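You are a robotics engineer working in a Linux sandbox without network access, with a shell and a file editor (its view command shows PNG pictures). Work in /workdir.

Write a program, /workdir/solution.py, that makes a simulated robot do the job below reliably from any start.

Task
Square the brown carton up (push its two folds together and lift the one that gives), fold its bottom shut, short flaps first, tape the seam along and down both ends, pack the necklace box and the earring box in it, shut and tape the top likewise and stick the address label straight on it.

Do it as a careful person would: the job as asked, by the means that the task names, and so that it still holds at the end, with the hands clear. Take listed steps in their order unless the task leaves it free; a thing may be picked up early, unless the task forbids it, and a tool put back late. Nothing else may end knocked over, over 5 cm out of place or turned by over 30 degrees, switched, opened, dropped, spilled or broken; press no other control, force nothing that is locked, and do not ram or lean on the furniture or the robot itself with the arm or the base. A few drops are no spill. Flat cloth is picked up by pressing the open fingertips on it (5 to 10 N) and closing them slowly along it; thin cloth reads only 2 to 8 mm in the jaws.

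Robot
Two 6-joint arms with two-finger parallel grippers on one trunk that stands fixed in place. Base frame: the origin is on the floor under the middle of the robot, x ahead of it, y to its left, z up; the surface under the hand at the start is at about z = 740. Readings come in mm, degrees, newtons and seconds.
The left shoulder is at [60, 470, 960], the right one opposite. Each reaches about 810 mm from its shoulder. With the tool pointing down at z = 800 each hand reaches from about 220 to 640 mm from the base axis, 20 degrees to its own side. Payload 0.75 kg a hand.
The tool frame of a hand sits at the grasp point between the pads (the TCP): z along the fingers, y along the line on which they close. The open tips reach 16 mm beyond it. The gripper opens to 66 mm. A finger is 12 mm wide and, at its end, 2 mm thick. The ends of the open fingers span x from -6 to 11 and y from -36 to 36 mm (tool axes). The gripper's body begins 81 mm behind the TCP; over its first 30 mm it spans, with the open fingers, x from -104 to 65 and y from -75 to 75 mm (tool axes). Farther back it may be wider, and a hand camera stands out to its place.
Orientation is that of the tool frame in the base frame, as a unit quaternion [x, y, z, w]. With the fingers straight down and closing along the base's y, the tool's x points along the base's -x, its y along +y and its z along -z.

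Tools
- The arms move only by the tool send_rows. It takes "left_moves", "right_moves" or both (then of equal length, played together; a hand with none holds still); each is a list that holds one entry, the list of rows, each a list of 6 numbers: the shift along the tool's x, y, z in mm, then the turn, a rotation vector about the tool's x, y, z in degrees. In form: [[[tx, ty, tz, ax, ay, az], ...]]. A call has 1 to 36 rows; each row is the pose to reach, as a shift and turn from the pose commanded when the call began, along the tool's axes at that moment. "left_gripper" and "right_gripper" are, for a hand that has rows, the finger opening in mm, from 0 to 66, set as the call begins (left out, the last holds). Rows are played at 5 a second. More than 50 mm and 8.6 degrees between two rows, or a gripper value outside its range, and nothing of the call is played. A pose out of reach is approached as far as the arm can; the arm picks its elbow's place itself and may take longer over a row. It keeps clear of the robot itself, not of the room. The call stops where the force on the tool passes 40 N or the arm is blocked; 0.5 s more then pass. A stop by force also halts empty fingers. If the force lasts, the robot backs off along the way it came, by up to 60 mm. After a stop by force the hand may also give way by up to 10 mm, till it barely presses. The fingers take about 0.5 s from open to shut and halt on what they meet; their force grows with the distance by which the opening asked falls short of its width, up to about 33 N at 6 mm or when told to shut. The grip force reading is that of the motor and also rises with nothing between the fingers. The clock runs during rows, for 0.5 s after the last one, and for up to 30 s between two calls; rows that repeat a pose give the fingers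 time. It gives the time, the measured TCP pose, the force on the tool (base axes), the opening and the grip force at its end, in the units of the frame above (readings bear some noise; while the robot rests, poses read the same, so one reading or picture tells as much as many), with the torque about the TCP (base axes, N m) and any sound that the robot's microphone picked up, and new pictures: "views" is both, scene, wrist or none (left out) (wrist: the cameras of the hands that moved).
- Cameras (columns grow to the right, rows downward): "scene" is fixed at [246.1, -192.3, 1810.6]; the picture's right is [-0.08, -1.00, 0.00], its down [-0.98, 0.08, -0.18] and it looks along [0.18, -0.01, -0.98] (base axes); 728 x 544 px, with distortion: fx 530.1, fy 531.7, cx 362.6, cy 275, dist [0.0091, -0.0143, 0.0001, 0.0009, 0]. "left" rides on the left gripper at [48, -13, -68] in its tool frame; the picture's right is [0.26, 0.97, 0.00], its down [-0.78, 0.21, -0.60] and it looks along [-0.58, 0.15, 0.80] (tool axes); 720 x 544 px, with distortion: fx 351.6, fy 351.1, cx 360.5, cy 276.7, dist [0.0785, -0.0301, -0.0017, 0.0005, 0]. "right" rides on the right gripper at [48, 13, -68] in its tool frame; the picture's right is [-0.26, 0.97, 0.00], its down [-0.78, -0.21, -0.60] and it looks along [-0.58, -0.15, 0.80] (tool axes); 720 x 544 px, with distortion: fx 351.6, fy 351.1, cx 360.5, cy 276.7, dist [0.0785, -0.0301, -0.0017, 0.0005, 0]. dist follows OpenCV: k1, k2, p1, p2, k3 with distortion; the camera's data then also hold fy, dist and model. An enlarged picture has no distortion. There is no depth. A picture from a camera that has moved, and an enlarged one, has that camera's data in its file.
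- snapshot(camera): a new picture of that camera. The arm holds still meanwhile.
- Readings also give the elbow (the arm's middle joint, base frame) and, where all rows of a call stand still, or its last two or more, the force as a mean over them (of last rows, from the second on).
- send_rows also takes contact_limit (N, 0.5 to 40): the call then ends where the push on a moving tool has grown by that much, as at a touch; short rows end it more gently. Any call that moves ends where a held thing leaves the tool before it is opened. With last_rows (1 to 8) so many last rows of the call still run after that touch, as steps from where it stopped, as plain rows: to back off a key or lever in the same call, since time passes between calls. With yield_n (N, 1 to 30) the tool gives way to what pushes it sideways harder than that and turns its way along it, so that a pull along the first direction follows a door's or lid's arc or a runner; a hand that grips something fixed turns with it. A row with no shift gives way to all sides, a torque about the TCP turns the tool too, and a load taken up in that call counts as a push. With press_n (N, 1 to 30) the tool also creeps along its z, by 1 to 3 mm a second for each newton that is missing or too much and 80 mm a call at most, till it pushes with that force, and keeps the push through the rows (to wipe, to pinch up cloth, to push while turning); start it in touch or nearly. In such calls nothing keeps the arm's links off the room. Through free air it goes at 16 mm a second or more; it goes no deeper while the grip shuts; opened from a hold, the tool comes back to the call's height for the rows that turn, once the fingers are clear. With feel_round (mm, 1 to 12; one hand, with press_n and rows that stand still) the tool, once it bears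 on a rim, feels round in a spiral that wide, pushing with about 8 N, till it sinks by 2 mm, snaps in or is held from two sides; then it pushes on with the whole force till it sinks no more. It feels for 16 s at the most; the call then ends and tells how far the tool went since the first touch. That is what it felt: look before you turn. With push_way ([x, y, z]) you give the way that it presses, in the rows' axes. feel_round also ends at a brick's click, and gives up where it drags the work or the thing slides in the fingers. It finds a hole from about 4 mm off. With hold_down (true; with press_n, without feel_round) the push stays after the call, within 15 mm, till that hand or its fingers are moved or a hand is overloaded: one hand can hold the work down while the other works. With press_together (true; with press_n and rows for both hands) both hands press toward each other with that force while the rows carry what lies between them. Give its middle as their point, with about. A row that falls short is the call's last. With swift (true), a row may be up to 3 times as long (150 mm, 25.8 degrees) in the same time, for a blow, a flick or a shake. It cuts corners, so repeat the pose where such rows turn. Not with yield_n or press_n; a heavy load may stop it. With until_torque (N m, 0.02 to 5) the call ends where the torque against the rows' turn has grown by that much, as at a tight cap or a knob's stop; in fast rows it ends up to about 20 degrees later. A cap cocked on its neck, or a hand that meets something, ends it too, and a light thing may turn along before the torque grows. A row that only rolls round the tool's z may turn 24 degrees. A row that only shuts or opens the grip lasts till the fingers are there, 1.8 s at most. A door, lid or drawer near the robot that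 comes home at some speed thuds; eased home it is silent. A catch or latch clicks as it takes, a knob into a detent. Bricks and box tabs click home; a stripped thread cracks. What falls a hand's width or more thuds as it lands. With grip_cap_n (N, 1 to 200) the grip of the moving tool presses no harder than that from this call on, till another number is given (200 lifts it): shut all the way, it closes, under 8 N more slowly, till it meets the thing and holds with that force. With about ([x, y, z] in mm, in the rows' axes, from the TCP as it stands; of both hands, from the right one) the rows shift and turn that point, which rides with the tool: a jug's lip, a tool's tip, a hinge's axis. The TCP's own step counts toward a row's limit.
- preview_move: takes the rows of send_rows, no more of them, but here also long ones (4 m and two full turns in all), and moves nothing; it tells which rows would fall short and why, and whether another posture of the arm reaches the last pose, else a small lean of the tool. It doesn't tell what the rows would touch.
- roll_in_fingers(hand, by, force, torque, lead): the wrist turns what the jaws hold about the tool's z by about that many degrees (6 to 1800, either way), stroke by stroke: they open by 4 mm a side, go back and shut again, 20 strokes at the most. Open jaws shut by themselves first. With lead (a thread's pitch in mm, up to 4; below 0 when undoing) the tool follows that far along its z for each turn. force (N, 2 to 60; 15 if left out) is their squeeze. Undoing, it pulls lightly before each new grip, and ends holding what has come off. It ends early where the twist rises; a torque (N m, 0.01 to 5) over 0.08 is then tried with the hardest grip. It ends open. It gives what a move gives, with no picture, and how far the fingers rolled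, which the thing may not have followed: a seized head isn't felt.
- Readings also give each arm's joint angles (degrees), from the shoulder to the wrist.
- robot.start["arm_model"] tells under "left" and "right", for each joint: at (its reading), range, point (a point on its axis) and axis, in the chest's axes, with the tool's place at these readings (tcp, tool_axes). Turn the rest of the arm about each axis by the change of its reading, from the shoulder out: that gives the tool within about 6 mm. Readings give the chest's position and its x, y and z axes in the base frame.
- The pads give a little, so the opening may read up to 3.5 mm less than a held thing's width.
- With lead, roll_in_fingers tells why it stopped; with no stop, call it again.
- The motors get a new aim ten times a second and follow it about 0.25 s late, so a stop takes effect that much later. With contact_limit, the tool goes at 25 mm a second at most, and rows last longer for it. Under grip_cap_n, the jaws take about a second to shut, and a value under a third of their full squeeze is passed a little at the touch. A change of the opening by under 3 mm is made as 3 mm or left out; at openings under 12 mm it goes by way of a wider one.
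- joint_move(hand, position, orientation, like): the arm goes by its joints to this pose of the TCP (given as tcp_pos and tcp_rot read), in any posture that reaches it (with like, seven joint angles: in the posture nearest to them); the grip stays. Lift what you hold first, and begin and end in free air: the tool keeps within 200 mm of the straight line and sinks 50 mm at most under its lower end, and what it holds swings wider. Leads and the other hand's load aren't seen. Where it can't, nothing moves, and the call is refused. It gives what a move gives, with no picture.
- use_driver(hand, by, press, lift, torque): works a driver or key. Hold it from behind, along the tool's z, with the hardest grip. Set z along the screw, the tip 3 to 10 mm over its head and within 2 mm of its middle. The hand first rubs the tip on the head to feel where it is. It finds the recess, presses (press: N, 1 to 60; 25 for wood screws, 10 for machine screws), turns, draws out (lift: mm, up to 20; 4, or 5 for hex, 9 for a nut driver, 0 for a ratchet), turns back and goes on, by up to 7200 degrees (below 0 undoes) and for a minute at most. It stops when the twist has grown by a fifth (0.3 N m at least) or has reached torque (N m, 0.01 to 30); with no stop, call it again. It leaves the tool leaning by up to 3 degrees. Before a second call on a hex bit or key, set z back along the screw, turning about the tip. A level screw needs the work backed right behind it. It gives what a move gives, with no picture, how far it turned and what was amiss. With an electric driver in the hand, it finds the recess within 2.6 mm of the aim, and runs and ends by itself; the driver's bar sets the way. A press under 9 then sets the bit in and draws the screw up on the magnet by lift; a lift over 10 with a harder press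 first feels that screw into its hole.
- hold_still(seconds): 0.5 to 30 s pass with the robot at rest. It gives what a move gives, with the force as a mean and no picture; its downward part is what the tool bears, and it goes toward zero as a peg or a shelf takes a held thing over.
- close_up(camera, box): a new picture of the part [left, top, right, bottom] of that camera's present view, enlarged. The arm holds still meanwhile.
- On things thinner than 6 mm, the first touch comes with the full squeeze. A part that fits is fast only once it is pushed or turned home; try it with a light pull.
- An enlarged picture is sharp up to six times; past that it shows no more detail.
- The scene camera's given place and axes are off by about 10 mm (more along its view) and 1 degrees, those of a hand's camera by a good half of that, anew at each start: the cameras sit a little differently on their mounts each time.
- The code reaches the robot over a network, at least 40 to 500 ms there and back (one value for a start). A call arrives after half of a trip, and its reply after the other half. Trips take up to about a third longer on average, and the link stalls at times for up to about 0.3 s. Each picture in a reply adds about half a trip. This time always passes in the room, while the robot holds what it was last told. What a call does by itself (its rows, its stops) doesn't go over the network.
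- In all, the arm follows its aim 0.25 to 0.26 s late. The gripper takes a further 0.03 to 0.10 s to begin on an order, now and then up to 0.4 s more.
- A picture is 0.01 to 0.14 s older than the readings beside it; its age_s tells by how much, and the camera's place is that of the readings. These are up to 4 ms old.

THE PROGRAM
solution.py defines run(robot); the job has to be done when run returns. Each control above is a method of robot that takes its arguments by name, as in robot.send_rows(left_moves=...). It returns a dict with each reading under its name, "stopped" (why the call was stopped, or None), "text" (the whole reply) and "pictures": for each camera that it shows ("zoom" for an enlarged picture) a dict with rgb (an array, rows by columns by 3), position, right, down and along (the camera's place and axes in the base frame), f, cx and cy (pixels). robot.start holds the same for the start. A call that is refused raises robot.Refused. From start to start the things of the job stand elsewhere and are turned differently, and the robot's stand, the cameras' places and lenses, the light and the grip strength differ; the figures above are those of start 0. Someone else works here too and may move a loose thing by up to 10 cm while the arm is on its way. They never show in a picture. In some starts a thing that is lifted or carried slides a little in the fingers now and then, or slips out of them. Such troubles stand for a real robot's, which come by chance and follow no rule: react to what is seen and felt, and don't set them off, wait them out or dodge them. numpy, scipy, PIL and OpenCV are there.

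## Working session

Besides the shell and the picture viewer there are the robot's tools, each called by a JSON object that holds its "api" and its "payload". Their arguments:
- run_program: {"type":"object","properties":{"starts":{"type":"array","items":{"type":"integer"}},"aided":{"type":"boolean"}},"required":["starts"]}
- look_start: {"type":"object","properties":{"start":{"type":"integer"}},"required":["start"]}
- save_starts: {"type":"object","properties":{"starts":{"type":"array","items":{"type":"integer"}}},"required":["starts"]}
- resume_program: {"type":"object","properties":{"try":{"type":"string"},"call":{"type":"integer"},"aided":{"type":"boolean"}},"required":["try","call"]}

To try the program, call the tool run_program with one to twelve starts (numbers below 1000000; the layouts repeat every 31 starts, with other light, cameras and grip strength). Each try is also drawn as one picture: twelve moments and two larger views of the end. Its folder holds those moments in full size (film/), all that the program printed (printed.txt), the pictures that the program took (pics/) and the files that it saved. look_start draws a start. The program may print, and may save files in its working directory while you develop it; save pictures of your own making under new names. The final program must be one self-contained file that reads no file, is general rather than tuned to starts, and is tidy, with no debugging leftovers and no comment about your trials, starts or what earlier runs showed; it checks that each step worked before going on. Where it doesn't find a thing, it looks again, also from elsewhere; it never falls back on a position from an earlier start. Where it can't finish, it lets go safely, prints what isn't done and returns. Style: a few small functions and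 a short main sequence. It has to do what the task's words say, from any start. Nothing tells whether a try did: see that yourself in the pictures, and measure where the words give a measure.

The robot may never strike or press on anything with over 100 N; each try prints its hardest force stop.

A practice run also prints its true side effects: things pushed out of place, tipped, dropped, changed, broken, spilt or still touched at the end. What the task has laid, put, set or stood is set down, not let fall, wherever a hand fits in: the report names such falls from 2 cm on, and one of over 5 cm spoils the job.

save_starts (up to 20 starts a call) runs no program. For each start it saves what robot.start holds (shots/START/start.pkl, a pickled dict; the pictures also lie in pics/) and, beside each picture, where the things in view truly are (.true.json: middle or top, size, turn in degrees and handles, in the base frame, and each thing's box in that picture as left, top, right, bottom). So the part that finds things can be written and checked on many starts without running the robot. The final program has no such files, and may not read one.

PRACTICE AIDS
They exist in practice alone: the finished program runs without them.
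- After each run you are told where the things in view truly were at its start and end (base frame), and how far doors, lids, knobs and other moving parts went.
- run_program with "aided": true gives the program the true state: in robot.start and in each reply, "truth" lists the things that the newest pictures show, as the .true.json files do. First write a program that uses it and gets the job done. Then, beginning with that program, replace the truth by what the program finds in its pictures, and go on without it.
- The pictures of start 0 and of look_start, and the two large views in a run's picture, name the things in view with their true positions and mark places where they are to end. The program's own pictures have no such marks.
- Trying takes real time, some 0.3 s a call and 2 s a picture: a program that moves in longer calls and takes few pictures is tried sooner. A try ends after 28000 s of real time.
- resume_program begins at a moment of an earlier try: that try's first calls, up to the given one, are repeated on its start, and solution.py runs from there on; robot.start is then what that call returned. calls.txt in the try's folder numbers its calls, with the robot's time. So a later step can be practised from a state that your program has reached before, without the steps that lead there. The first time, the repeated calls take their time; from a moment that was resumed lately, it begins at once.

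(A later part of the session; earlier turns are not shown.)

```bash
cd /workdir && wc -l src/*.py && ls runs | tail -15 && cp -r src src_091
```

```text
    14 src/dv_b1.py
    28 src/dv_hooks.py
   131 src/dv_run.py
    20 src/dv_survey.py
   195 src/s1_geometry.py
   199 src/s2_robot.py
   205 src/s3_room.py
   132 src/s4_calib.py
   209 src/s5_vision.py
   222 src/s6_things.py
   148 src/s7_senses.py
   488 src/s8_a_carton.py
   303 src/s8_b_tape.py
   164 src/s9_main.py
  2458 total
090_start2
090_start21
090_start5
090_start7
090_start9
091_start1
091_start12
091_start13
091_start15
091_start22
091_start27
091_start3
091_start4
091_start7
091_start8
```

```bash
cd /workdir && cat src/s1_geometry.py src/s2_robot.py
```

```text
"""Square a flat carton, tape its bottom, pack two boxes, tape its top and label it.

Lengths are in mm, angles in degrees, forces in newtons. A pose is (position, rotation matrix) in the base frame.
"""
import copy
import itertools
from contextlib import suppress
from functools import reduce

import cv2
import numpy as np
from scipy.optimize import least_squares
from scipy.spatial.transform import Rotation

X, Y, Z = np.eye(3)
TABLE = 740


class Trouble(Exception):
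    """A step can't go on as planned."""


class NoWay(Trouble):
    """An arm can't reach a pose, or not without touching something."""


class Dropped(Trouble):
    """What a hand held has left its fingers."""


class Lost(Trouble):
    """A thing isn't where or how it was expected."""


# ---------------------------------------------------------------- geometry

def sin(deg):
    return np.sin(np.radians(deg))


def cos(deg):
    return np.cos(np.radians(deg))


def wrap(deg, period=360):
    return (deg + period / 2) % period - period / 2


def norm(v):
    return np.linalg.norm(v)


def unit(v):
    return np.asarray(v, float) / norm(v)


def heading(v):
    return np.degrees(np.arctan2(v[1], v[0]))


def cross(a, b):
    return np.array([a[1] * b[2] - a[2] * b[1], a[2] * b[0] - a[0] * b[2], a[0] * b[1] - a[1] * b[0]])


def rx(deg):
    c, s = cos(deg), sin(deg)
    return np.array([[1, 0, 0], [0, c, -s], [0, s, c]])


def ry(deg):
    c, s = cos(deg), sin(deg)
    return np.array([[c, 0, s], [0, 1, 0], [-s, 0, c]])


def rz(deg):
    c, s = cos(deg), sin(deg)
    return np.array([[c, -s, 0], [s, c, 0], [0, 0, 1]])


def frame(z, y):
    """Axes with this z, and a y as near to the given one as can be."""
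    z = unit(z)
    y = unit(y - z * np.dot(y, z))
    return np.column_stack([cross(y, z), y, z])


def angle_between(A, B):
    return np.degrees(np.arccos(np.clip((np.sum(A * B) - 1) / 2, -1, 1)))


def turn_between(A, B):
    return Rotation.from_matrix(A.T @ B).as_rotvec()


def between(a, b, t):
    return a[0] + (b[0] - a[0]) * t, a[1] @ Rotation.from_rotvec(turn_between(a[1], b[1]) * t).as_matrix()


def shifted(pose, by):
    return pose[0] + by, pose[1]


def wrench(force, lever):
    return np.r_[force, cross(lever, force) / 1000]


DOWN = frame(-Z, Y)


def aimed(bearing, dip, roll=0):
    """A tool that points along the bearing and dips. Without roll it closes level and its motor is on top."""
    return rz(bearing) @ ry(dip - 90) @ DOWN @ rz(roll)


def tip_at(point, R, force=np.zeros(3), side=0):
    """Pose that puts the fingertips' end at the point, with the load of a force that acts on them there."""
    lever = R @ [4, side, 16]
    return point - lever, R, wrench(force, lever)


# ---------------------------------------------------------------- the arms' kinematics

SIDE = {'left': 1, 'right': -1}
UPPER_ARM, FOREARM, HAND = 305.9, 300.0, 199.8
LOWEST, HIGHEST = np.array([[-175., -104, 2, -175, -105, -175], [175, 70, 178, 175, 126, 175]])
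FLANGE = ry(90)


def other(hand):
    return 'left' if hand == 'right' else 'right'


def shoulder(hand):
    return np.array([60., 470 * SIDE[hand], 960])


def chain(hand, q):
    """The tool's pose, the joints' axes and a point on each."""
    s, base = SIDE[hand], shoulder(hand)
    turret = rz(-s * q[0])
    elbow = base + turret @ ry(q[1] - 78.75)[:, 0] * UPPER_ARM
    fore = turret @ ry(q[1] + q[2] - 90)
    wrist = elbow + fore[:, 0] * FOREARM
    fork = fore @ rx(-s * q[3])
    R = fork @ ry(q[4]) @ rx(-s * q[5]) @ FLANGE
    axes = np.array([-s * Z, turret[:, 1], turret[:, 1], -s * fore[:, 0], fork[:, 1], -s * R[:, 2]])
    return wrist + R[:, 2] * HAND, R, axes, np.array([base, base, elbow, wrist, wrist, wrist])


def forward(hand, q):
    return chain(hand, q)[:2]


def postures(hand, p, R):
    """The joint angles that reach a pose, with the wrist bent either way."""
    s = SIDE[hand]
    w = p - R[:, 2] * HAND - shoulder(hand)
    d = norm(w)
    if not 20 < d < UPPER_ARM + FOREARM - .5:
        return []
    bearing, rise = heading(w), np.degrees(np.arcsin(w[2] / d))
    upper = rise + np.degrees(np.arccos((UPPER_ARM ** 2 + d * d - FOREARM ** 2) / (2 * UPPER_ARM * d)))
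    fore = rise - np.degrees(np.arccos((FOREARM ** 2 + d * d - UPPER_ARM ** 2) / (2 * FOREARM * d)))
    M = (rz(bearing) @ ry(-fore)).T @ R @ FLANGE.T
    a, b, c = heading([-M[2, 0], M[1, 0]]), np.degrees(np.arccos(np.clip(M[0, 0], -1, 1))), heading([M[0, 2], M[0, 1]])
    arm = [-s * bearing, 78.75 - upper, 11.25 + upper - fore]
    return [np.array(arm + [wrap(-s * (a + k)), sign * b, wrap(-s * (c + k))]) for k, sign in ((0, 1), (180, -1))]


def inverse(hand, pose, near):
    return min(postures(hand, *pose[:2]), key=lambda q: np.abs(q - near).sum(), default=None)


def joint_margin(q):
    return -99 if q is None else min((q - LOWEST).min(), (HIGHEST - q).min(), q[2] - 12)


SAG = np.array([0, -.22, -.11, -.67, -.66, 0])
GIVE = np.array([.18, .18, .2, .75, .75, 2.3])
FRICTION, LOAD_FRICTION = np.array([[.17, .49, .12, .14, .17, .15], [0, .09, .09, 0, 0, 0]])


def joint_lag(hand, q, way, load):
    """How far the soft joints must be told beyond q, given the way they last moved and the load on the tool."""
    p, R, axes, points = chain(hand, q)
    _, _, elbow, wrist = points[:4]
    masses = ((.8, (points[0] + elbow) / 2, 2), (.3, elbow * .7 + wrist * .3, 3), (.4, elbow * .2 + wrist * .8, 4),
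              (.15, wrist + R[:, 2] * 50, 5), (.55, p - R @ [10, 0, 105], 6))
    own = np.zeros(6)
    for mass, place, count in masses:
        own[:count] += mass * .00981 * (np.cross(place - points, -Z) * axes).sum(1)[:count]
    extra = np.cross(axes, p - points) @ load[:3] / 1000 + axes @ load[3:]
    return SAG * own - GIVE * extra + way * (FRICTION + LOAD_FRICTION * np.abs(own + extra))


# ---------------------------------------------------------------- moving and looking

class Arm:
    """An arm in true poses: its readings and commands are corrected for joint offsets, sag and friction."""

    def __init__(self, hand):
        self.hand, self.command = hand, None
        self.offsets, self.mount, self.bias, self.way, self.load = np.zeros((5, 6))
        self.held, self.busy = None, False

    def read(self, reply):
        hand = self.hand
        self.told = np.array(reply[hand + '_tcp_pos']), Rotation.from_quat(reply[hand + '_tcp_rot']).as_matrix()
        coarse = np.delete(np.array(reply[hand + '_joint angles'], float), 2)
        fine = inverse(hand, self.told, coarse)
        self.q = (fine if fine is not None and np.abs(fine - coarse).max() < 1 else coarse) + self.offsets
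        self.opening = reply[hand + '_opening']

    @property
    def pose(self):
        return forward(self.hand, self.q)

    @property
    def aim(self):
        return forward(self.hand, self.goal)

    def cargo(self):
        """What it holds, as boxes in the tool's frame."""
        return self.held.boxes() if self.held else []

    def order(self, q, load=np.zeros(6)):
        """Make q the goal and give the pose to command for it."""
        self.way = np.clip(self.way + (q - self.goal) / .15, -1, 1)
        self.goal, self.load = q, load
        if self.held:
            load = load + wrench(-Z * self.held.weight, self.aim[1] @ self.held.at(*self.held.middle))
        return forward(self.hand, q - self.offsets + joint_lag(self.hand, q, self.way, load) + self.bias)


class Bot:
    """Both arms, the cameras and the microphone."""

    def __init__(self, robot):
        self.robot, self.sounds, self.scene_error, self.whole_views = robot, [], np.zeros(6), {}
        self.arms = {hand: Arm(hand) for hand in SIDE}
        self.left, self.right = self.arms.values()
        for arm in self.arms.values():
            arm.read(robot.start)

    def call(self, control, **arguments):
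        try:
            reply = getattr(self.robot, control)(**arguments)
        except self.robot.Refused as refusal:
            raise NoWay(f'{control} was refused: {refusal}') from None
        if 'left_tcp_pos' in reply:
            for arm in self.arms.values():
                arm.read(reply)
        self.sounds += (reply.get('heard') or '').replace(',', ' ').split()
        return reply

    def jump(self, hand, q=None):
        """Go to q by the joints, or stay. Afterwards the commanded pose is known."""
        arm = self.arms[hand]
        arm.goal, arm.bias = arm.q, np.zeros(6)
        q = arm.q if q is None else q
        p, R = arm.command = arm.order(q)
        try:
            self.call('joint_move', hand=hand, position=p.tolist(), like=np.insert(q - arm.offsets, 2, 0).tolist(),
                      orientation=Rotation.from_matrix(R).as_quat().tolist())
        except NoWay:
            arm.goal, arm.command = arm.q, arm.told

    def play(self, commands, grips=None, **options):
        """Send commanded poses, a list for each hand that moves, in rows that the robot accepts."""
        rows = {hand: [self.arms[hand].command] for hand in commands}
        for step in zip(*commands.values()):
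            pairs = [(row[-1], pose) for row, pose in zip(rows.values(), step)]
            parts = 1 + int(max(max(norm(a[0] - b[0]) / 48, angle_between(a[1], b[1]) / 8.2) for a, b in pairs))
            for row, (a, b) in zip(rows.values(), pairs):
                row += [between(a, b, (k + 1) / parts) for k in range(parts)]
        for first in range(1, max(map(len, rows.values()), default=0), 36):
            arguments = {hand + '_gripper': opening for hand, opening in (grips or {}).items()}
            for hand, row in rows.items():
                (p0, R0), poses = self.arms[hand].command, row[first:first + 36]
                arguments[hand + '_moves'] = [[[*R0.T @ (p - p0), *np.degrees(turn_between(R0, R))] for p, R in poses]]
            try:
                stop = self.call('send_rows', **arguments, **options)['stopped']
            except NoWay as refusal:
                stop = str(refusal)
            if stop:
                for hand in SIDE:
                    self.jump(hand)
                raise (Dropped if 'left the tool' in stop else Trouble)(stop.split(';')[0])
            for hand, row in rows.items():
                self.arms[hand].command = row[first:first + 36][-1]

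    def follow(self, paths, speed=20, turn=5):
        """Move straight through poses, at so many mm and degrees a row. A pose's third part is its expected load."""
        last = {hand: (*self.arms[hand].aim, self.arms[hand].load, self.arms[hand].goal) for hand in paths}
        steps = {hand: [] for hand in paths}
        for stage in zip(*paths.values()):
            pairs = [(last[hand], (*pose, np.zeros(6))[:3]) for hand, pose in zip(paths, stage)]
            parts = max(max(norm(a[0] - b[0]) / speed, angle_between(a[1], b[1]) / turn, norm(a[2] - b[2]) / 2)
                        for a, b in pairs)
            for hand, (a, b) in zip(paths, pairs):
                q = a[3]
                for t in np.linspace(0, 1, int(parts) + 2)[1:]:
                    q = inverse(hand, between(a, b, t), q)
                    if q is None or (q < LOWEST).any() or (q > HIGHEST).any():
                        raise NoWay(f'the {hand} hand does not reach {b[0].round()}')
                    steps[hand].append((q, a[2] + (b[2] - a[2]) * t))
                last[hand] = (*b, q)
        self.play({hand: [self.arms[hand].order(*step) for step in way] for hand, way in steps.items()})

    def go(self, hand, *poses, **pace):
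        self.follow({hand: poses}, **pace)

    def swing(self, goals, grips=None):
        """Move each hand's joints evenly to its goal."""
        rows = 1
        for hand, q in goals.items():
            poses = [forward(hand, step) for step in np.linspace(self.arms[hand].goal, q, 13)]
            rows = max(rows, *(12 * max(norm(a[0] - b[0]) / 34, angle_between(a[1], b[1]) / 6.5)
                               for a, b in zip(poses, poses[1:])))
        ways = {hand: [*np.linspace(self.arms[hand].goal, q, int(rows) + 2)[1:], q] for hand, q in goals.items()}
        self.play({hand: [self.arms[hand].order(q) for q in way] for hand, way in ways.items()}, grips)

    def grip(self, hand, opening, force=200):
        arm = self.arms[hand]
        self.play({hand: [arm.command] * 2}, {hand: opening}, **({'grip_cap_n': force} if opening < arm.opening else {}))

    def wait(self, seconds):
        self.call('hold_still', seconds=seconds)

    def settle(self, hand, within=1.2):
        """In free air, take out what the joints still lack of their goal."""
        arm = self.arms[hand]
        for _ in range(3):
            miss = arm.goal - arm.q
            if norm(arm.aim[0] - arm.pose[0]) < within and np.abs(miss).max() < .6:
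                return
            large = np.abs(miss) > .06
            arm.bias = arm.bias + np.where(large & (miss * arm.way > 0), miss * .9, 0)
            arm.way = np.where(large, np.sign(miss), arm.way)
            self.play({hand: [arm.order(arm.goal, arm.load)] * 2})

    def view(self, camera='scene', box=None):
        if box is None:
            picture = self.call('snapshot', camera=camera)['pictures'][camera]
        else:
            picture = self.call('close_up', camera=camera, box=[int(v) for v in box])['pictures']['zoom']
        arm = self.arms.get(camera)
        view = View(picture, camera, arm and arm.q - arm.offsets)
        view.eye = view.corrected(*((arm.offsets, arm.mount) if arm else (None, self.scene_error)))
        view.arms = {hand: (arm.q, arm.opening) for hand, arm in self.arms.items()}
        if box is None:
            self.whole_views[camera] = view
        return view


class View:
    """A picture, freed of distortion, and its camera. The eye is the camera's true place and axes."""

    def __init__(self, picture, camera, q):
        self.camera, self.q = camera, q
        self.K = np.array([[picture['f'], 0, picture['cx']], [0, picture.get('fy', picture['f']), picture['cy']], Z])
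        self.rgb = cv2.undistort(picture['rgb'], self.K, np.array(picture.get('dist', np.zeros(5)), float))
        self.size = np.array(self.rgb.shape[1::-1])
        axes = Rotation.from_matrix(np.column_stack([picture[k] for k in ('right', 'down', 'along')])).as_matrix()
        self.eye = self.told = np.array(picture['position'], float), axes

    def corrected(self, offsets, mount):
        place, axes = self.told
        if self.q is None:
            return place + mount[:3], Rotation.from_rotvec(np.radians(mount[3:])).as_matrix() @ axes
        (p0, R0), (p1, R1) = forward(self.camera, self.q), forward(self.camera, self.q + offsets)
        return p1 + R1 @ (R0.T @ (place - p0) + mount[:3]), R1 @ rx(mount[3]) @ ry(mount[4]) @ R0.T @ axes

    def pixels(self, points, eye=None):
        place, axes = eye or self.eye
        seen = (np.asarray(points, float) - place) @ axes @ self.K.T
        return np.clip(seen[..., :2] / np.maximum(seen[..., 2:], 1e-3), -1e4, 1e4)

    def rays(self, pixels, eye=None):
        return np.column_stack([pixels, np.ones(len(pixels))]) @ np.linalg.inv(self.K).T @ (eye or self.eye)[1].T

    def on_plane(self, pixels, point, normal=Z, eye=None):
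        place, rays = (eye or self.eye)[0], self.rays(pixels, eye)
        return place + rays * ((point - place) @ normal / (rays @ normal))[:, None]

    def sample(self, points, image=None):
        """The picture, or a map of its size, at a grid of points in the room."""
        return cv2.remap(self.rgb if image is None else image, self.pixels(points).astype(np.float32), None, cv2.INTER_LINEAR)

    def box_round(self, points):
        uv = self.pixels(points)
        return np.r_[np.clip(uv.min(0), 0, self.size - 40), np.clip(uv.max(0), 40, self.size)]
```

```bash
cd /workdir && cat src/s3_room.py src/s5_vision.py
```

```text
# ---------------------------------------------------------------- keeping clear of things

class Box:
    def __init__(self, centre, R, size):
        self.centre, self.R, self.half = np.asarray(centre, float), R, np.asarray(size, float) / 2

    @property
    def yaw(self):
        return heading(self.R[:, 0])

    def at(self, x, y, z):
        return self.centre + self.R @ [x, y, z]

    def but(self, **changes):
        new = copy.copy(self)
        vars(new).update(changes)
        return new

    def moved(self, p, R):
        return self.but(centre=p + R @ self.centre, R=R @ self.R)

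    def seen_from(self, p, R):
        return self.moved(-R.T @ p, R.T)

    def grown(self, by):
        return self.but(half=self.half + by)

    def spots(self, shares):
        return self.centre + (shares * self.half) @ self.R.T

    def skin(self, step=1e3):
        """Points on its surface; without a step, its corners."""
        grid = np.stack(np.meshgrid(*[np.linspace(-1, 1, int(2 * h / step) + 2) for h in self.half]), -1).reshape(-1, 3)
        return self.spots(grid[np.abs(grid).max(1) > .999])


def span(low, high):
    return Box(np.add(low, high) / 2, np.eye(3), np.abs(np.subtract(high, low)))


def rod(a, b, width):
    return Box((a + b) / 2, frame(b - a, np.array([.1, .2, 1])), (width, width, norm(b - a)))


def gaps(points, boxes, radii=0):
    """How far balls round the points keep from each box."""
    local = points @ np.hstack([box.R for box in boxes]) - np.concatenate([box.centre @ box.R for box in boxes])
    beyond = (np.abs(local) - np.concatenate([box.half for box in boxes])).reshape(len(points), -1, 3)
    outside = np.maximum(beyond, 0)
    depth = np.minimum(np.maximum(np.maximum(beyond[..., 0], beyond[..., 1]), beyond[..., 2]), 0)
    return (np.sqrt(np.einsum('ijk,ijk->ij', outside, outside)) + depth - np.reshape(radii, (-1, 1))).min(0)


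PLATFORM = span((-400, -650, 633), (175, 650, 835))
GRIPPER = [span((-22, -75, -103), (22, 75, -81)), span((-104, -22, -111), (-22, 22, -96)),
           span((-125, -22, -145), (-22, 22, -111)), span((22, -24, -92), (65, 24, -66)),
           span((-32, -32, -200), (32, 32, -103))]
GRIPPER_SKIN = np.vstack([box.skin(14) for box in GRIPPER])
FINGER = np.linspace(np.linspace([(-1, 0, 16), (-1, 2, 16)], [(9, 0, 16), (9, 2, 16)], 3),
                     np.linspace([(-34, 4, -62), (-34, 33, -62)], [(31, 4, -62), (31, 33, -62)], 3), 8).reshape(-1, 3)
SWEEP = np.array([10, 9, 7, 3.5, 3.5, 2.5])


def arm_boxes(hand, q, opening):
    p, R, _, points = chain(hand, q)
    w = opening / 2
    fingers = [span((-34, -w - 33, -81), (31, w + 33, -25)), span((-17, -w - 17, -25), (20, w + 17, 16))]
    return [box.moved(p, R) for box in GRIPPER + fingers] + [rod(*points[2:4], 76), rod(*points[1:3], 80)]


def clearances(hand, q, opening, room, load=None, touching=False):
    """How far the arm and its load keep from each box. Touching, the fingertips may go somewhat into them."""
    p, R, _, points = chain(hand, q)
    finger = FINGER + Y * opening / 2
    slack = -18 * np.clip((finger[:, 2] + 50) / 66, 0, 1) * touching
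    hard = GRIPPER_SKIN if load is None else np.vstack([GRIPPER_SKIN, load])
    links = np.vstack([np.linspace(points[3], points[2], 9), np.linspace(points[2], points[1], 7)[1:5]])
    balls = np.vstack([p + np.vstack([finger, finger * [1, -1, 1], hard]) @ R.T, links])
    return gaps(balls, room, np.r_[slack, slack, np.zeros(len(hard)), np.full(len(links), 42)])


def trace(hand, poses, q):
    """Joint angles through the poses, from q on, or None where the arm can't follow smoothly."""
    way = []
    for last, pose in zip(poses[:1] + poses, poses):
        parts = 1 + int(angle_between(last[1], pose[1]) / 15)
        for k in range(1, parts + 1):
            new = inverse(hand, pose if k == parts else between(last, pose, k / parts), q)
            if joint_margin(new) < 2 or new[4] * np.sign(q[4]) < 12 or np.abs(new - q).max() > 60:
                return None
            q = new
        way.append(q)
    return way


class Plan:
    """Of the options (key: poses) for a hand, the one that leaves most room. Rooms: one for all poses, or one each."""

    def __init__(self, hand, options, opening, rooms, load=None, bar=-25, cost=lambda *key: 0):
        self.hand, self.opening, self.score, self.joints = hand, opening, bar, None
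        for key, poses in options.items():
            for first in postures(hand, *poses[0][:2]):
                way = trace(hand, poses, first)
                score = self.rate(way, rooms if isinstance(rooms[0], list) else [rooms] * len(poses), load, cost(*key))
                if score > self.score:
                    self.score, self.key, self.poses, self.joints = score, key, poses, way
        if self.joints is None:
            raise NoWay(f'the {hand} hand has no room to work')

    def rate(self, way, rooms, load, cost):
        if way is None:
            return -np.inf
        cost += max(max(0, 20 - joint_margin(q)) * .6 + max(0, 25 - abs(q[4])) * .5 for q in way)
        cost += .03 * np.abs(np.diff(way, axis=0)).sum() + .02 * abs(way[0][3])
        score = 30 - cost
        for q, room in list(zip(way, rooms))[::-1]:
            if score > self.score:
                score = min(score, clearances(self.hand, q, self.opening, room, load, True).min() - cost)
        return score

    def boxes(self):
        return [box for q in self.joints for box in arm_boxes(self.hand, q, self.opening)]


def route(hand, a, b, opening, room, load=None):
    """Joint angles to pass on a free way from a to b."""
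    ends = [(q, clearances(hand, q, opening, room, load) - 3) for q in (a, b)]

    def free(u, v):
        for t in sorted(np.linspace(0, 1, int(np.abs(v - u) @ SWEEP / 30) + 2)[1:], key=lambda t: abs(t - .6)):
            q = u + (v - u) * t
            need = np.minimum(25, np.minimum(*(gap + np.abs(q - end) @ SWEEP * .04 for end, gap in ends)))
            if (clearances(hand, q, opening, room, load) < need).any():
                return False
        return True

    def raised(q, by):
        up = inverse(hand, shifted(forward(hand, q), by * Z), q)
        if joint_margin(up) > 2 and np.abs(up - q).max() < 60:
            return up
        return np.clip(q - [0, by / 8, 0, 0, 0, 0], LOWEST + 2, HIGHEST - 2)

    for via in [[]] + [[raised(q, by) for q in qs] for by in (60, 130, 220) for qs in ((a,), (b,), (a, b))]:
        if all(free(u, v) for u, v in zip([a] + via, via + [b])):
            return via + [b]
    way = random_route(a, b, free)
    if way is None:
        raise NoWay(f'the {hand} arm has no free way')
    short = []
    while len(way) > 1:
        way = way[next(i for i in range(len(way) - 1, 0, -1) if i == 1 or free(way[0], way[i])):]
        short.append(way[0])
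    return short


def random_route(a, b, free):
    """Grow trees of free steps from both ends till they meet."""
    rng, trees = np.random.default_rng(0), ([[a]], [[b]])

    def nearest(tree, q):
        return min(tree, key=lambda way: np.abs(way[-1] - q) @ SWEEP)

    for k in range(1500):
        aim = a + (b - a) * rng.random() + rng.normal([0, -15, 0, 0, 0, 0], [25, 25, 25, 40, 35, 40])
        aim = np.clip(aim, LOWEST + 3, HIGHEST - 3)
        way = nearest(trees[k % 2], aim)
        step = aim - way[-1]
        q = way[-1] + step * min(1, rng.choice([60, 200, 500]) / (np.abs(step) @ SWEEP))
        if free(way[-1], q):
            trees[k % 2].append(way + [q])
            rest = nearest(trees[1 - k % 2], q)
            if free(q, rest[-1]):
                return (way + [q] + rest[::-1])[::1 - 2 * (k % 2)]
    return None


def bulk(arm):
    """An arm and what it holds, as boxes in the room."""
    return arm_boxes(arm.hand, arm.goal, arm.opening) + [box.moved(*arm.aim) for box in arm.cargo()]


def skin(boxes, step=20):
    return np.vstack([box.skin(step) for box in boxes])


def travel(bot, hand, q, room, opening=None):
    """Take an arm to q, clear of the room and of the other arm."""
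    arm, room = bot.arms[hand], room + bulk(bot.arms[other(hand)])
    load, opening = (skin(arm.cargo()), None) if arm.held else (None, opening)
    for via in route(hand, arm.goal, q, arm.opening if opening is None else opening, room, load):
        bot.swing({hand: via}, None if opening is None else {hand: opening})
    if np.abs(arm.q - q).max() > 12:
        bot.jump(hand, q)


def rise(bot, hands, height):
    """Lift hands straight up, or also toward their shoulders as far as their reach asks."""
    def above(arm):
        home = unit((shoulder(arm.hand) - arm.aim[0]) * [1, 1, 0])
        poses = [shifted(arm.aim, Z * height + home * back) for back in range(0, 96, 12)]
        return next((pose for pose in poses if joint_margin(inverse(arm.hand, pose, arm.goal)) > 4), arm.aim)

    bot.follow({hand: [above(bot.arms[hand])] for hand in hands}, speed=12)


# ---------------------------------------------------------------- fitting a thing's sketch to pictures

DIRECTIONS = 12
COLOURS = ['ribbed', 'teal', 'pink', 'red', 'white', 'brown']
CUBE_EDGES = np.array([[np.roll([(-1, a, b), (1, a, b)], k, 1) for a in (-1, 1) for b in (-1, 1)] for k in range(3)])


def ramp(value, low, high):
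    return np.clip((value - low) / (high - low), 0, 1)


def colour_maps(rgb):
    """For each pixel, from 0 to 1, how well it has each of the colours."""
    image = cv2.GaussianBlur(rgb.astype(np.float32), (0, 0), 1) + 4
    top = image.max(2)
    r, g, b = np.moveaxis(image, 2, 0) / top
    grey = ramp(np.minimum(np.minimum(r, g), b), .62, .76)
    pink = ramp(r + b - 2 * g, .03, .1) * ramp(r - b, -.1, -.03) * ramp(b, .5, .6) * ramp(top, 90, 130)
    return {'teal': ramp(g - r, .1, .25) * ramp(g, .72, .82), 'pink': pink, 'white': grey * ramp(top, 130, 180) * (1 - pink),
            'red': ramp(r - g, .45, .55) * ramp(g - b, .22, .14),
            'brown': ramp(r - b, .17, .27) * ramp(g - b, .05, .11) * ramp(r - g, .5, .4)}


def edge_maps(rgb):
    """For each pixel, from 0 to 1, how clearly an edge runs there in each direction; last, a ribbed edge of card."""
    r, g, b = np.moveaxis(np.log(cv2.GaussianBlur(rgb.astype(np.float32), (0, 0), .8) + 15), 2, 0)
    image = cv2.merge([(r + g + b) / 3, 2 * (r - g), 1.5 * (g - b)])
    across, down = (cv2.Sobel(image, cv2.CV_32F, i, 1 - i, scale=1 / 8) for i in (1, 0))
    x, y = np.meshgrid(*[np.arange(-7, 8)] * 2)
    maps = []
    for angle in np.arange(DIRECTIONS) * 180 / DIRECTIONS:
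        c, s = float(cos(angle)), float(sin(angle))
        kernel = np.exp(-(x * c + y * s) ** 2 / 24 - (y * c - x * s) ** 2 / .5)
        kernel = np.where(kernel > .13, kernel, 0)[np.ix_(kernel.max(1) > .13, kernel.max(0) > .13)]
        slope = cv2.filter2D(cv2.addWeighted(down, c, across, -s, 0), -1, kernel / kernel.sum())
        maps.append(np.sqrt(cv2.transform(slope * slope, np.ones((1, 3)))))
    strongest = cv2.dilate(reduce(np.maximum, maps), np.ones((5, 5))) + .006
    ribbed = ramp(np.sqrt(np.abs(cv2.cornerMinEigenVal(r, 7))), .04, .18)
    return [(strength / strongest) ** 2 for strength in maps] + [ribbed]


def covered(view, boxes=()):
    """Mask of the pixels that the arms and these boxes take, or that show nothing."""
    shapes = [box.skin(60) for box in boxes]
    for hand, (q, opening) in view.arms.items():
        p, R = forward(hand, q)
        shapes += [p + (FINGER + Y * opening / 2) * [1.05, side, 1] @ R.T for side in (1, -1)]
        if hand != view.camera:
            parts = arm_boxes(hand, q, opening)
            shapes += [box.grown(8).skin(60) for box in parts[:5]] + [box.grown(22).skin(60) for box in parts[7:]]
    mask = (view.rgb.max(2) == 0).astype(np.uint8)
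    for points in shapes:
        points = points[(points - view.eye[0]) @ view.eye[1][:, 2] > 8]
        if len(points) > 2:
            cv2.fillConvexPoly(mask, cv2.convexHull(view.pixels(points).astype(np.int32)), 1)
    mask[[0, -1]] = mask[:, [0, -1]] = 1
    return cv2.dilate(mask, np.ones((9, 9))) > 0


class Evidence:
    """A view as maps that speak for (above 0) or against (below 0) an edge or a colour at each pixel."""

    def __init__(self, view, hiding=()):
        self.view, self.open, self.stacks = view, ~covered(view, hiding), {}
        colours = colour_maps(view.rgb)
        self.edges = [(edges * 150).astype(np.uint8) for edges in edge_maps(view.rgb)]
        self.colours = [((200 * colours[colour] - 100) * self.open).astype(np.int8) for colour in COLOURS[1:]]

    def maps(self, slack):
        """All maps in hundredths, with their edges widened by so many pixels."""
        if slack not in self.stacks:
            if len(self.stacks) > 2:
                del self.stacks[next(iter(self.stacks))]
            wide = [cv2.dilate(edges, np.ones((2 * slack + 1,) * 2)) for edges in self.edges]
            usual = [max(30, int(cv2.mean(edges, self.open.view(np.uint8))[0]) * (slack > 0)) for edges in wide]
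            wide = [cv2.subtract(edges, level, dtype=cv2.CV_8S) * self.open for edges, level in zip(wide, usual)]
            self.stacks[slack] = np.array(wide + self.colours).ravel()
        return self.stacks[slack]

    def seen_from(self, p, R):
        """The same, with its camera given in another frame."""
        new = copy.copy(self)
        new.view = copy.copy(self.view)
        new.view.eye = R.T @ (self.view.eye[0] - p), R.T @ self.view.eye[1]
        return new


class Sketch:
    """A thing's look: solids that may hide its other parts, its edges, and patches (points, colour, weight)."""

    def __init__(self, solids, lines, patches, step=6):
        starts, ends = np.array(lines, float).transpose(1, 0, 2)
        lengths = np.linalg.norm(ends - starts, axis=1)
        counts = 1 + (lengths / step).astype(int)
        line = np.repeat(np.arange(len(counts)), counts)
        ways = ((ends - starts) / lengths[:, None])[line]
        along = np.concatenate([np.arange(.5, count) for count in counts]) * (lengths / counts)[line]
        rows = [np.c_[starts[line] + ways * along[:, None], ways, np.tile([-1, 1], (len(line), 1))]]
        rows = np.vstack(rows + [np.c_[points, np.tile([0, 0, 0, COLOURS.index(colour), weight * len(line) / len(points)], (len(points), 1))]
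                                 for points, colour, weight in patches])
        self.solids, self.points, self.ways = solids, rows[:, :3], rows[:, 3:6]
        self.colours, self.weights = rows[:, 6].astype(int), rows[:, 7]

    def moved(self, p, R):
        new = copy.copy(self)
        new.points, new.ways, new.solids = p + self.points @ R.T, self.ways @ R.T, [box.moved(p, R) for box in self.solids]
        return new

    def marks(self, view, place, most=9999):
        """The points that face the view with the thing at a place (x, y, yaw): where, their map and their weight."""
        R, origin = rz(place[2]), np.r_[place[:2], 0]
        keep = np.linspace(0, len(self.points) - 1, min(most, len(self.points))).astype(int)
        keep = keep[in_sight((view.eye[0] - origin) @ R, self.points[keep], self.solids)]
        points = origin + self.points[keep] @ R.T
        run = view.pixels(points + self.ways[keep] @ R.T) - view.pixels(points)
        direction = np.round(heading(run.T) * DIRECTIONS / 180).astype(int) % DIRECTIONS
        weights = self.weights[keep]
        return points, np.where(self.colours[keep] < 0, direction, DIRECTIONS + self.colours[keep]), weights


def box_lines(box):
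    return box.spots(CUBE_EDGES[box.half > 2.5].reshape(-1, 2, 3)).tolist()


def ring(points):
    return list(zip(points, np.roll(points, 1, 0)))


def rectangle(x0, x1, y0, y1, z):
    return ring([(x0, y0, z), (x1, y0, z), (x1, y1, z), (x0, y1, z)])


def circle(x, y, z, radius, count=36):
    return np.array([(x + radius * cos(a), y + radius * sin(a), z) for a in np.arange(count) * 360 / count])


def area(x0, x1, y0, y1, z, step=10):
    return np.array([(x, y, z) for x in np.linspace(x0, x1, int((x1 - x0) / step) + 2)
                     for y in np.linspace(y0, y1, int((y1 - y0) / step) + 2)])


def in_sight(eye, points, solids):
    free = np.ones(len(points), bool)
    for box in solids:
        start = box.R.T @ (points - box.centre).T
        way = (box.R.T @ (eye - box.centre))[:, None] - start + 1e-9
        middle, half = -start / way, np.abs(np.maximum(box.half - .3, .01)[:, None] / way)
        free &= np.maximum((middle - half).max(0), 0) > (middle + half).min(0)
    return free


def agreement(evidence, sketch, place, shifts=np.zeros((1, 2)), slack=0, most=9999):
    """For each shift of the place, the sum of what a view says for the sketch; and the weight of all that faces it."""
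    view = evidence.view
    points, kinds, weights = sketch.marks(view, place, most)
    if not len(points):
        return np.zeros(len(shifts)), 1
    lens = view.eye[1] @ view.K.T
    seen, moves = ((points - view.eye[0]) @ lens).astype(np.float32), (shifts @ lens[:2]).astype(np.float32)
    u, v, depth = (seen[:, k] + moves[:, k, None] for k in range(3))
    (width, height), depth = view.size, np.maximum(depth, 1)
    u, v = (np.clip(w / depth + .5, 0, size - 1).astype(np.int32) for w, size in ((u, width), (v, height)))
    maps = evidence.maps(min(int(slack * view.K[0, 0] / norm(view.eye[0] - points.mean(0))), 8))
    return maps[(kinds * height + v) * width + u] @ weights / 100, np.abs(weights).sum() + 1e-9


def scan(evidences, sketch, place, reach, turn, step, turn_step, most=9999):
    """Scores on a grid of places round the given one, best first."""
    def grid(half, step):
        return np.arange(-int(half / step), int(half / step) + 1) * step

    shifts = np.array([(x, y) for x in grid(reach[0], step) for y in grid(reach[1], step)], float)
    rows = []
    for yaw in place[2] + grid(turn, turn_step):
        sums = [agreement(e, sketch, (*place[:2], yaw), shifts, step * .7, most) for e in evidences]
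        score = sum(total for total, _ in sums) / sum(weight for _, weight in sums)
        rows.append(np.column_stack([place[:2] + shifts, np.full(len(shifts), yaw), score]))
    rows = np.vstack(rows)
    return rows[np.argsort(-rows[:, 3])]


def locate(evidences, sketch, place, reach, turn, step=5):
    """The place (x, y, yaw) within reach and turn of the given one where the sketch fits best, or is near and as good."""
    def worth(row):
        return row[..., 3] - .04 * ramp(np.linalg.norm(row[..., :2] - place[:2], axis=-1), 12, 30)

    per_mm = np.degrees(1 / np.abs(sketch.points[:, :2] - sketch.points[:, :2].mean(0)).max()) * 1.3
    rows = scan(evidences, sketch, np.array(place, float), np.broadcast_to(reach, 2), turn, step, step * per_mm, 360)
    found = []
    while len(rows) and len(found) < 4:
        best = rows[worth(rows).argmax()]
        rows = rows[np.abs(rows[:, :3] - best[:3]) @ [1, 1, 1 / per_mm] > 3 * step]
        for half, fine in ((step, step / 3.5), (step / 3.4, .4)):
            best = scan(evidences, sketch, best[:3], (half, half), min(turn, half * per_mm), fine, fine * per_mm)[0]
        found.append(best)
    return max(found, key=worth)[:3]


def judge(evidences, sketch, place):
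    """How well what is seen of the sketch fits, and what share of it is seen."""
    said, seen, whole = np.zeros(3)
    for evidence in evidences:
        total, weight = agreement(evidence, sketch, place, slack=2)
        points, _, weights = sketch.marks(evidence.view, place)
        u, v = np.clip(evidence.view.pixels(points) + .5, 0, evidence.view.size - 1).astype(int).T
        said, seen, whole = said + total[0], seen + np.abs(weights) @ evidence.open[v, u], whole + weight
    return said / max(seen, 1e-9), seen / whole * len(evidences)
```

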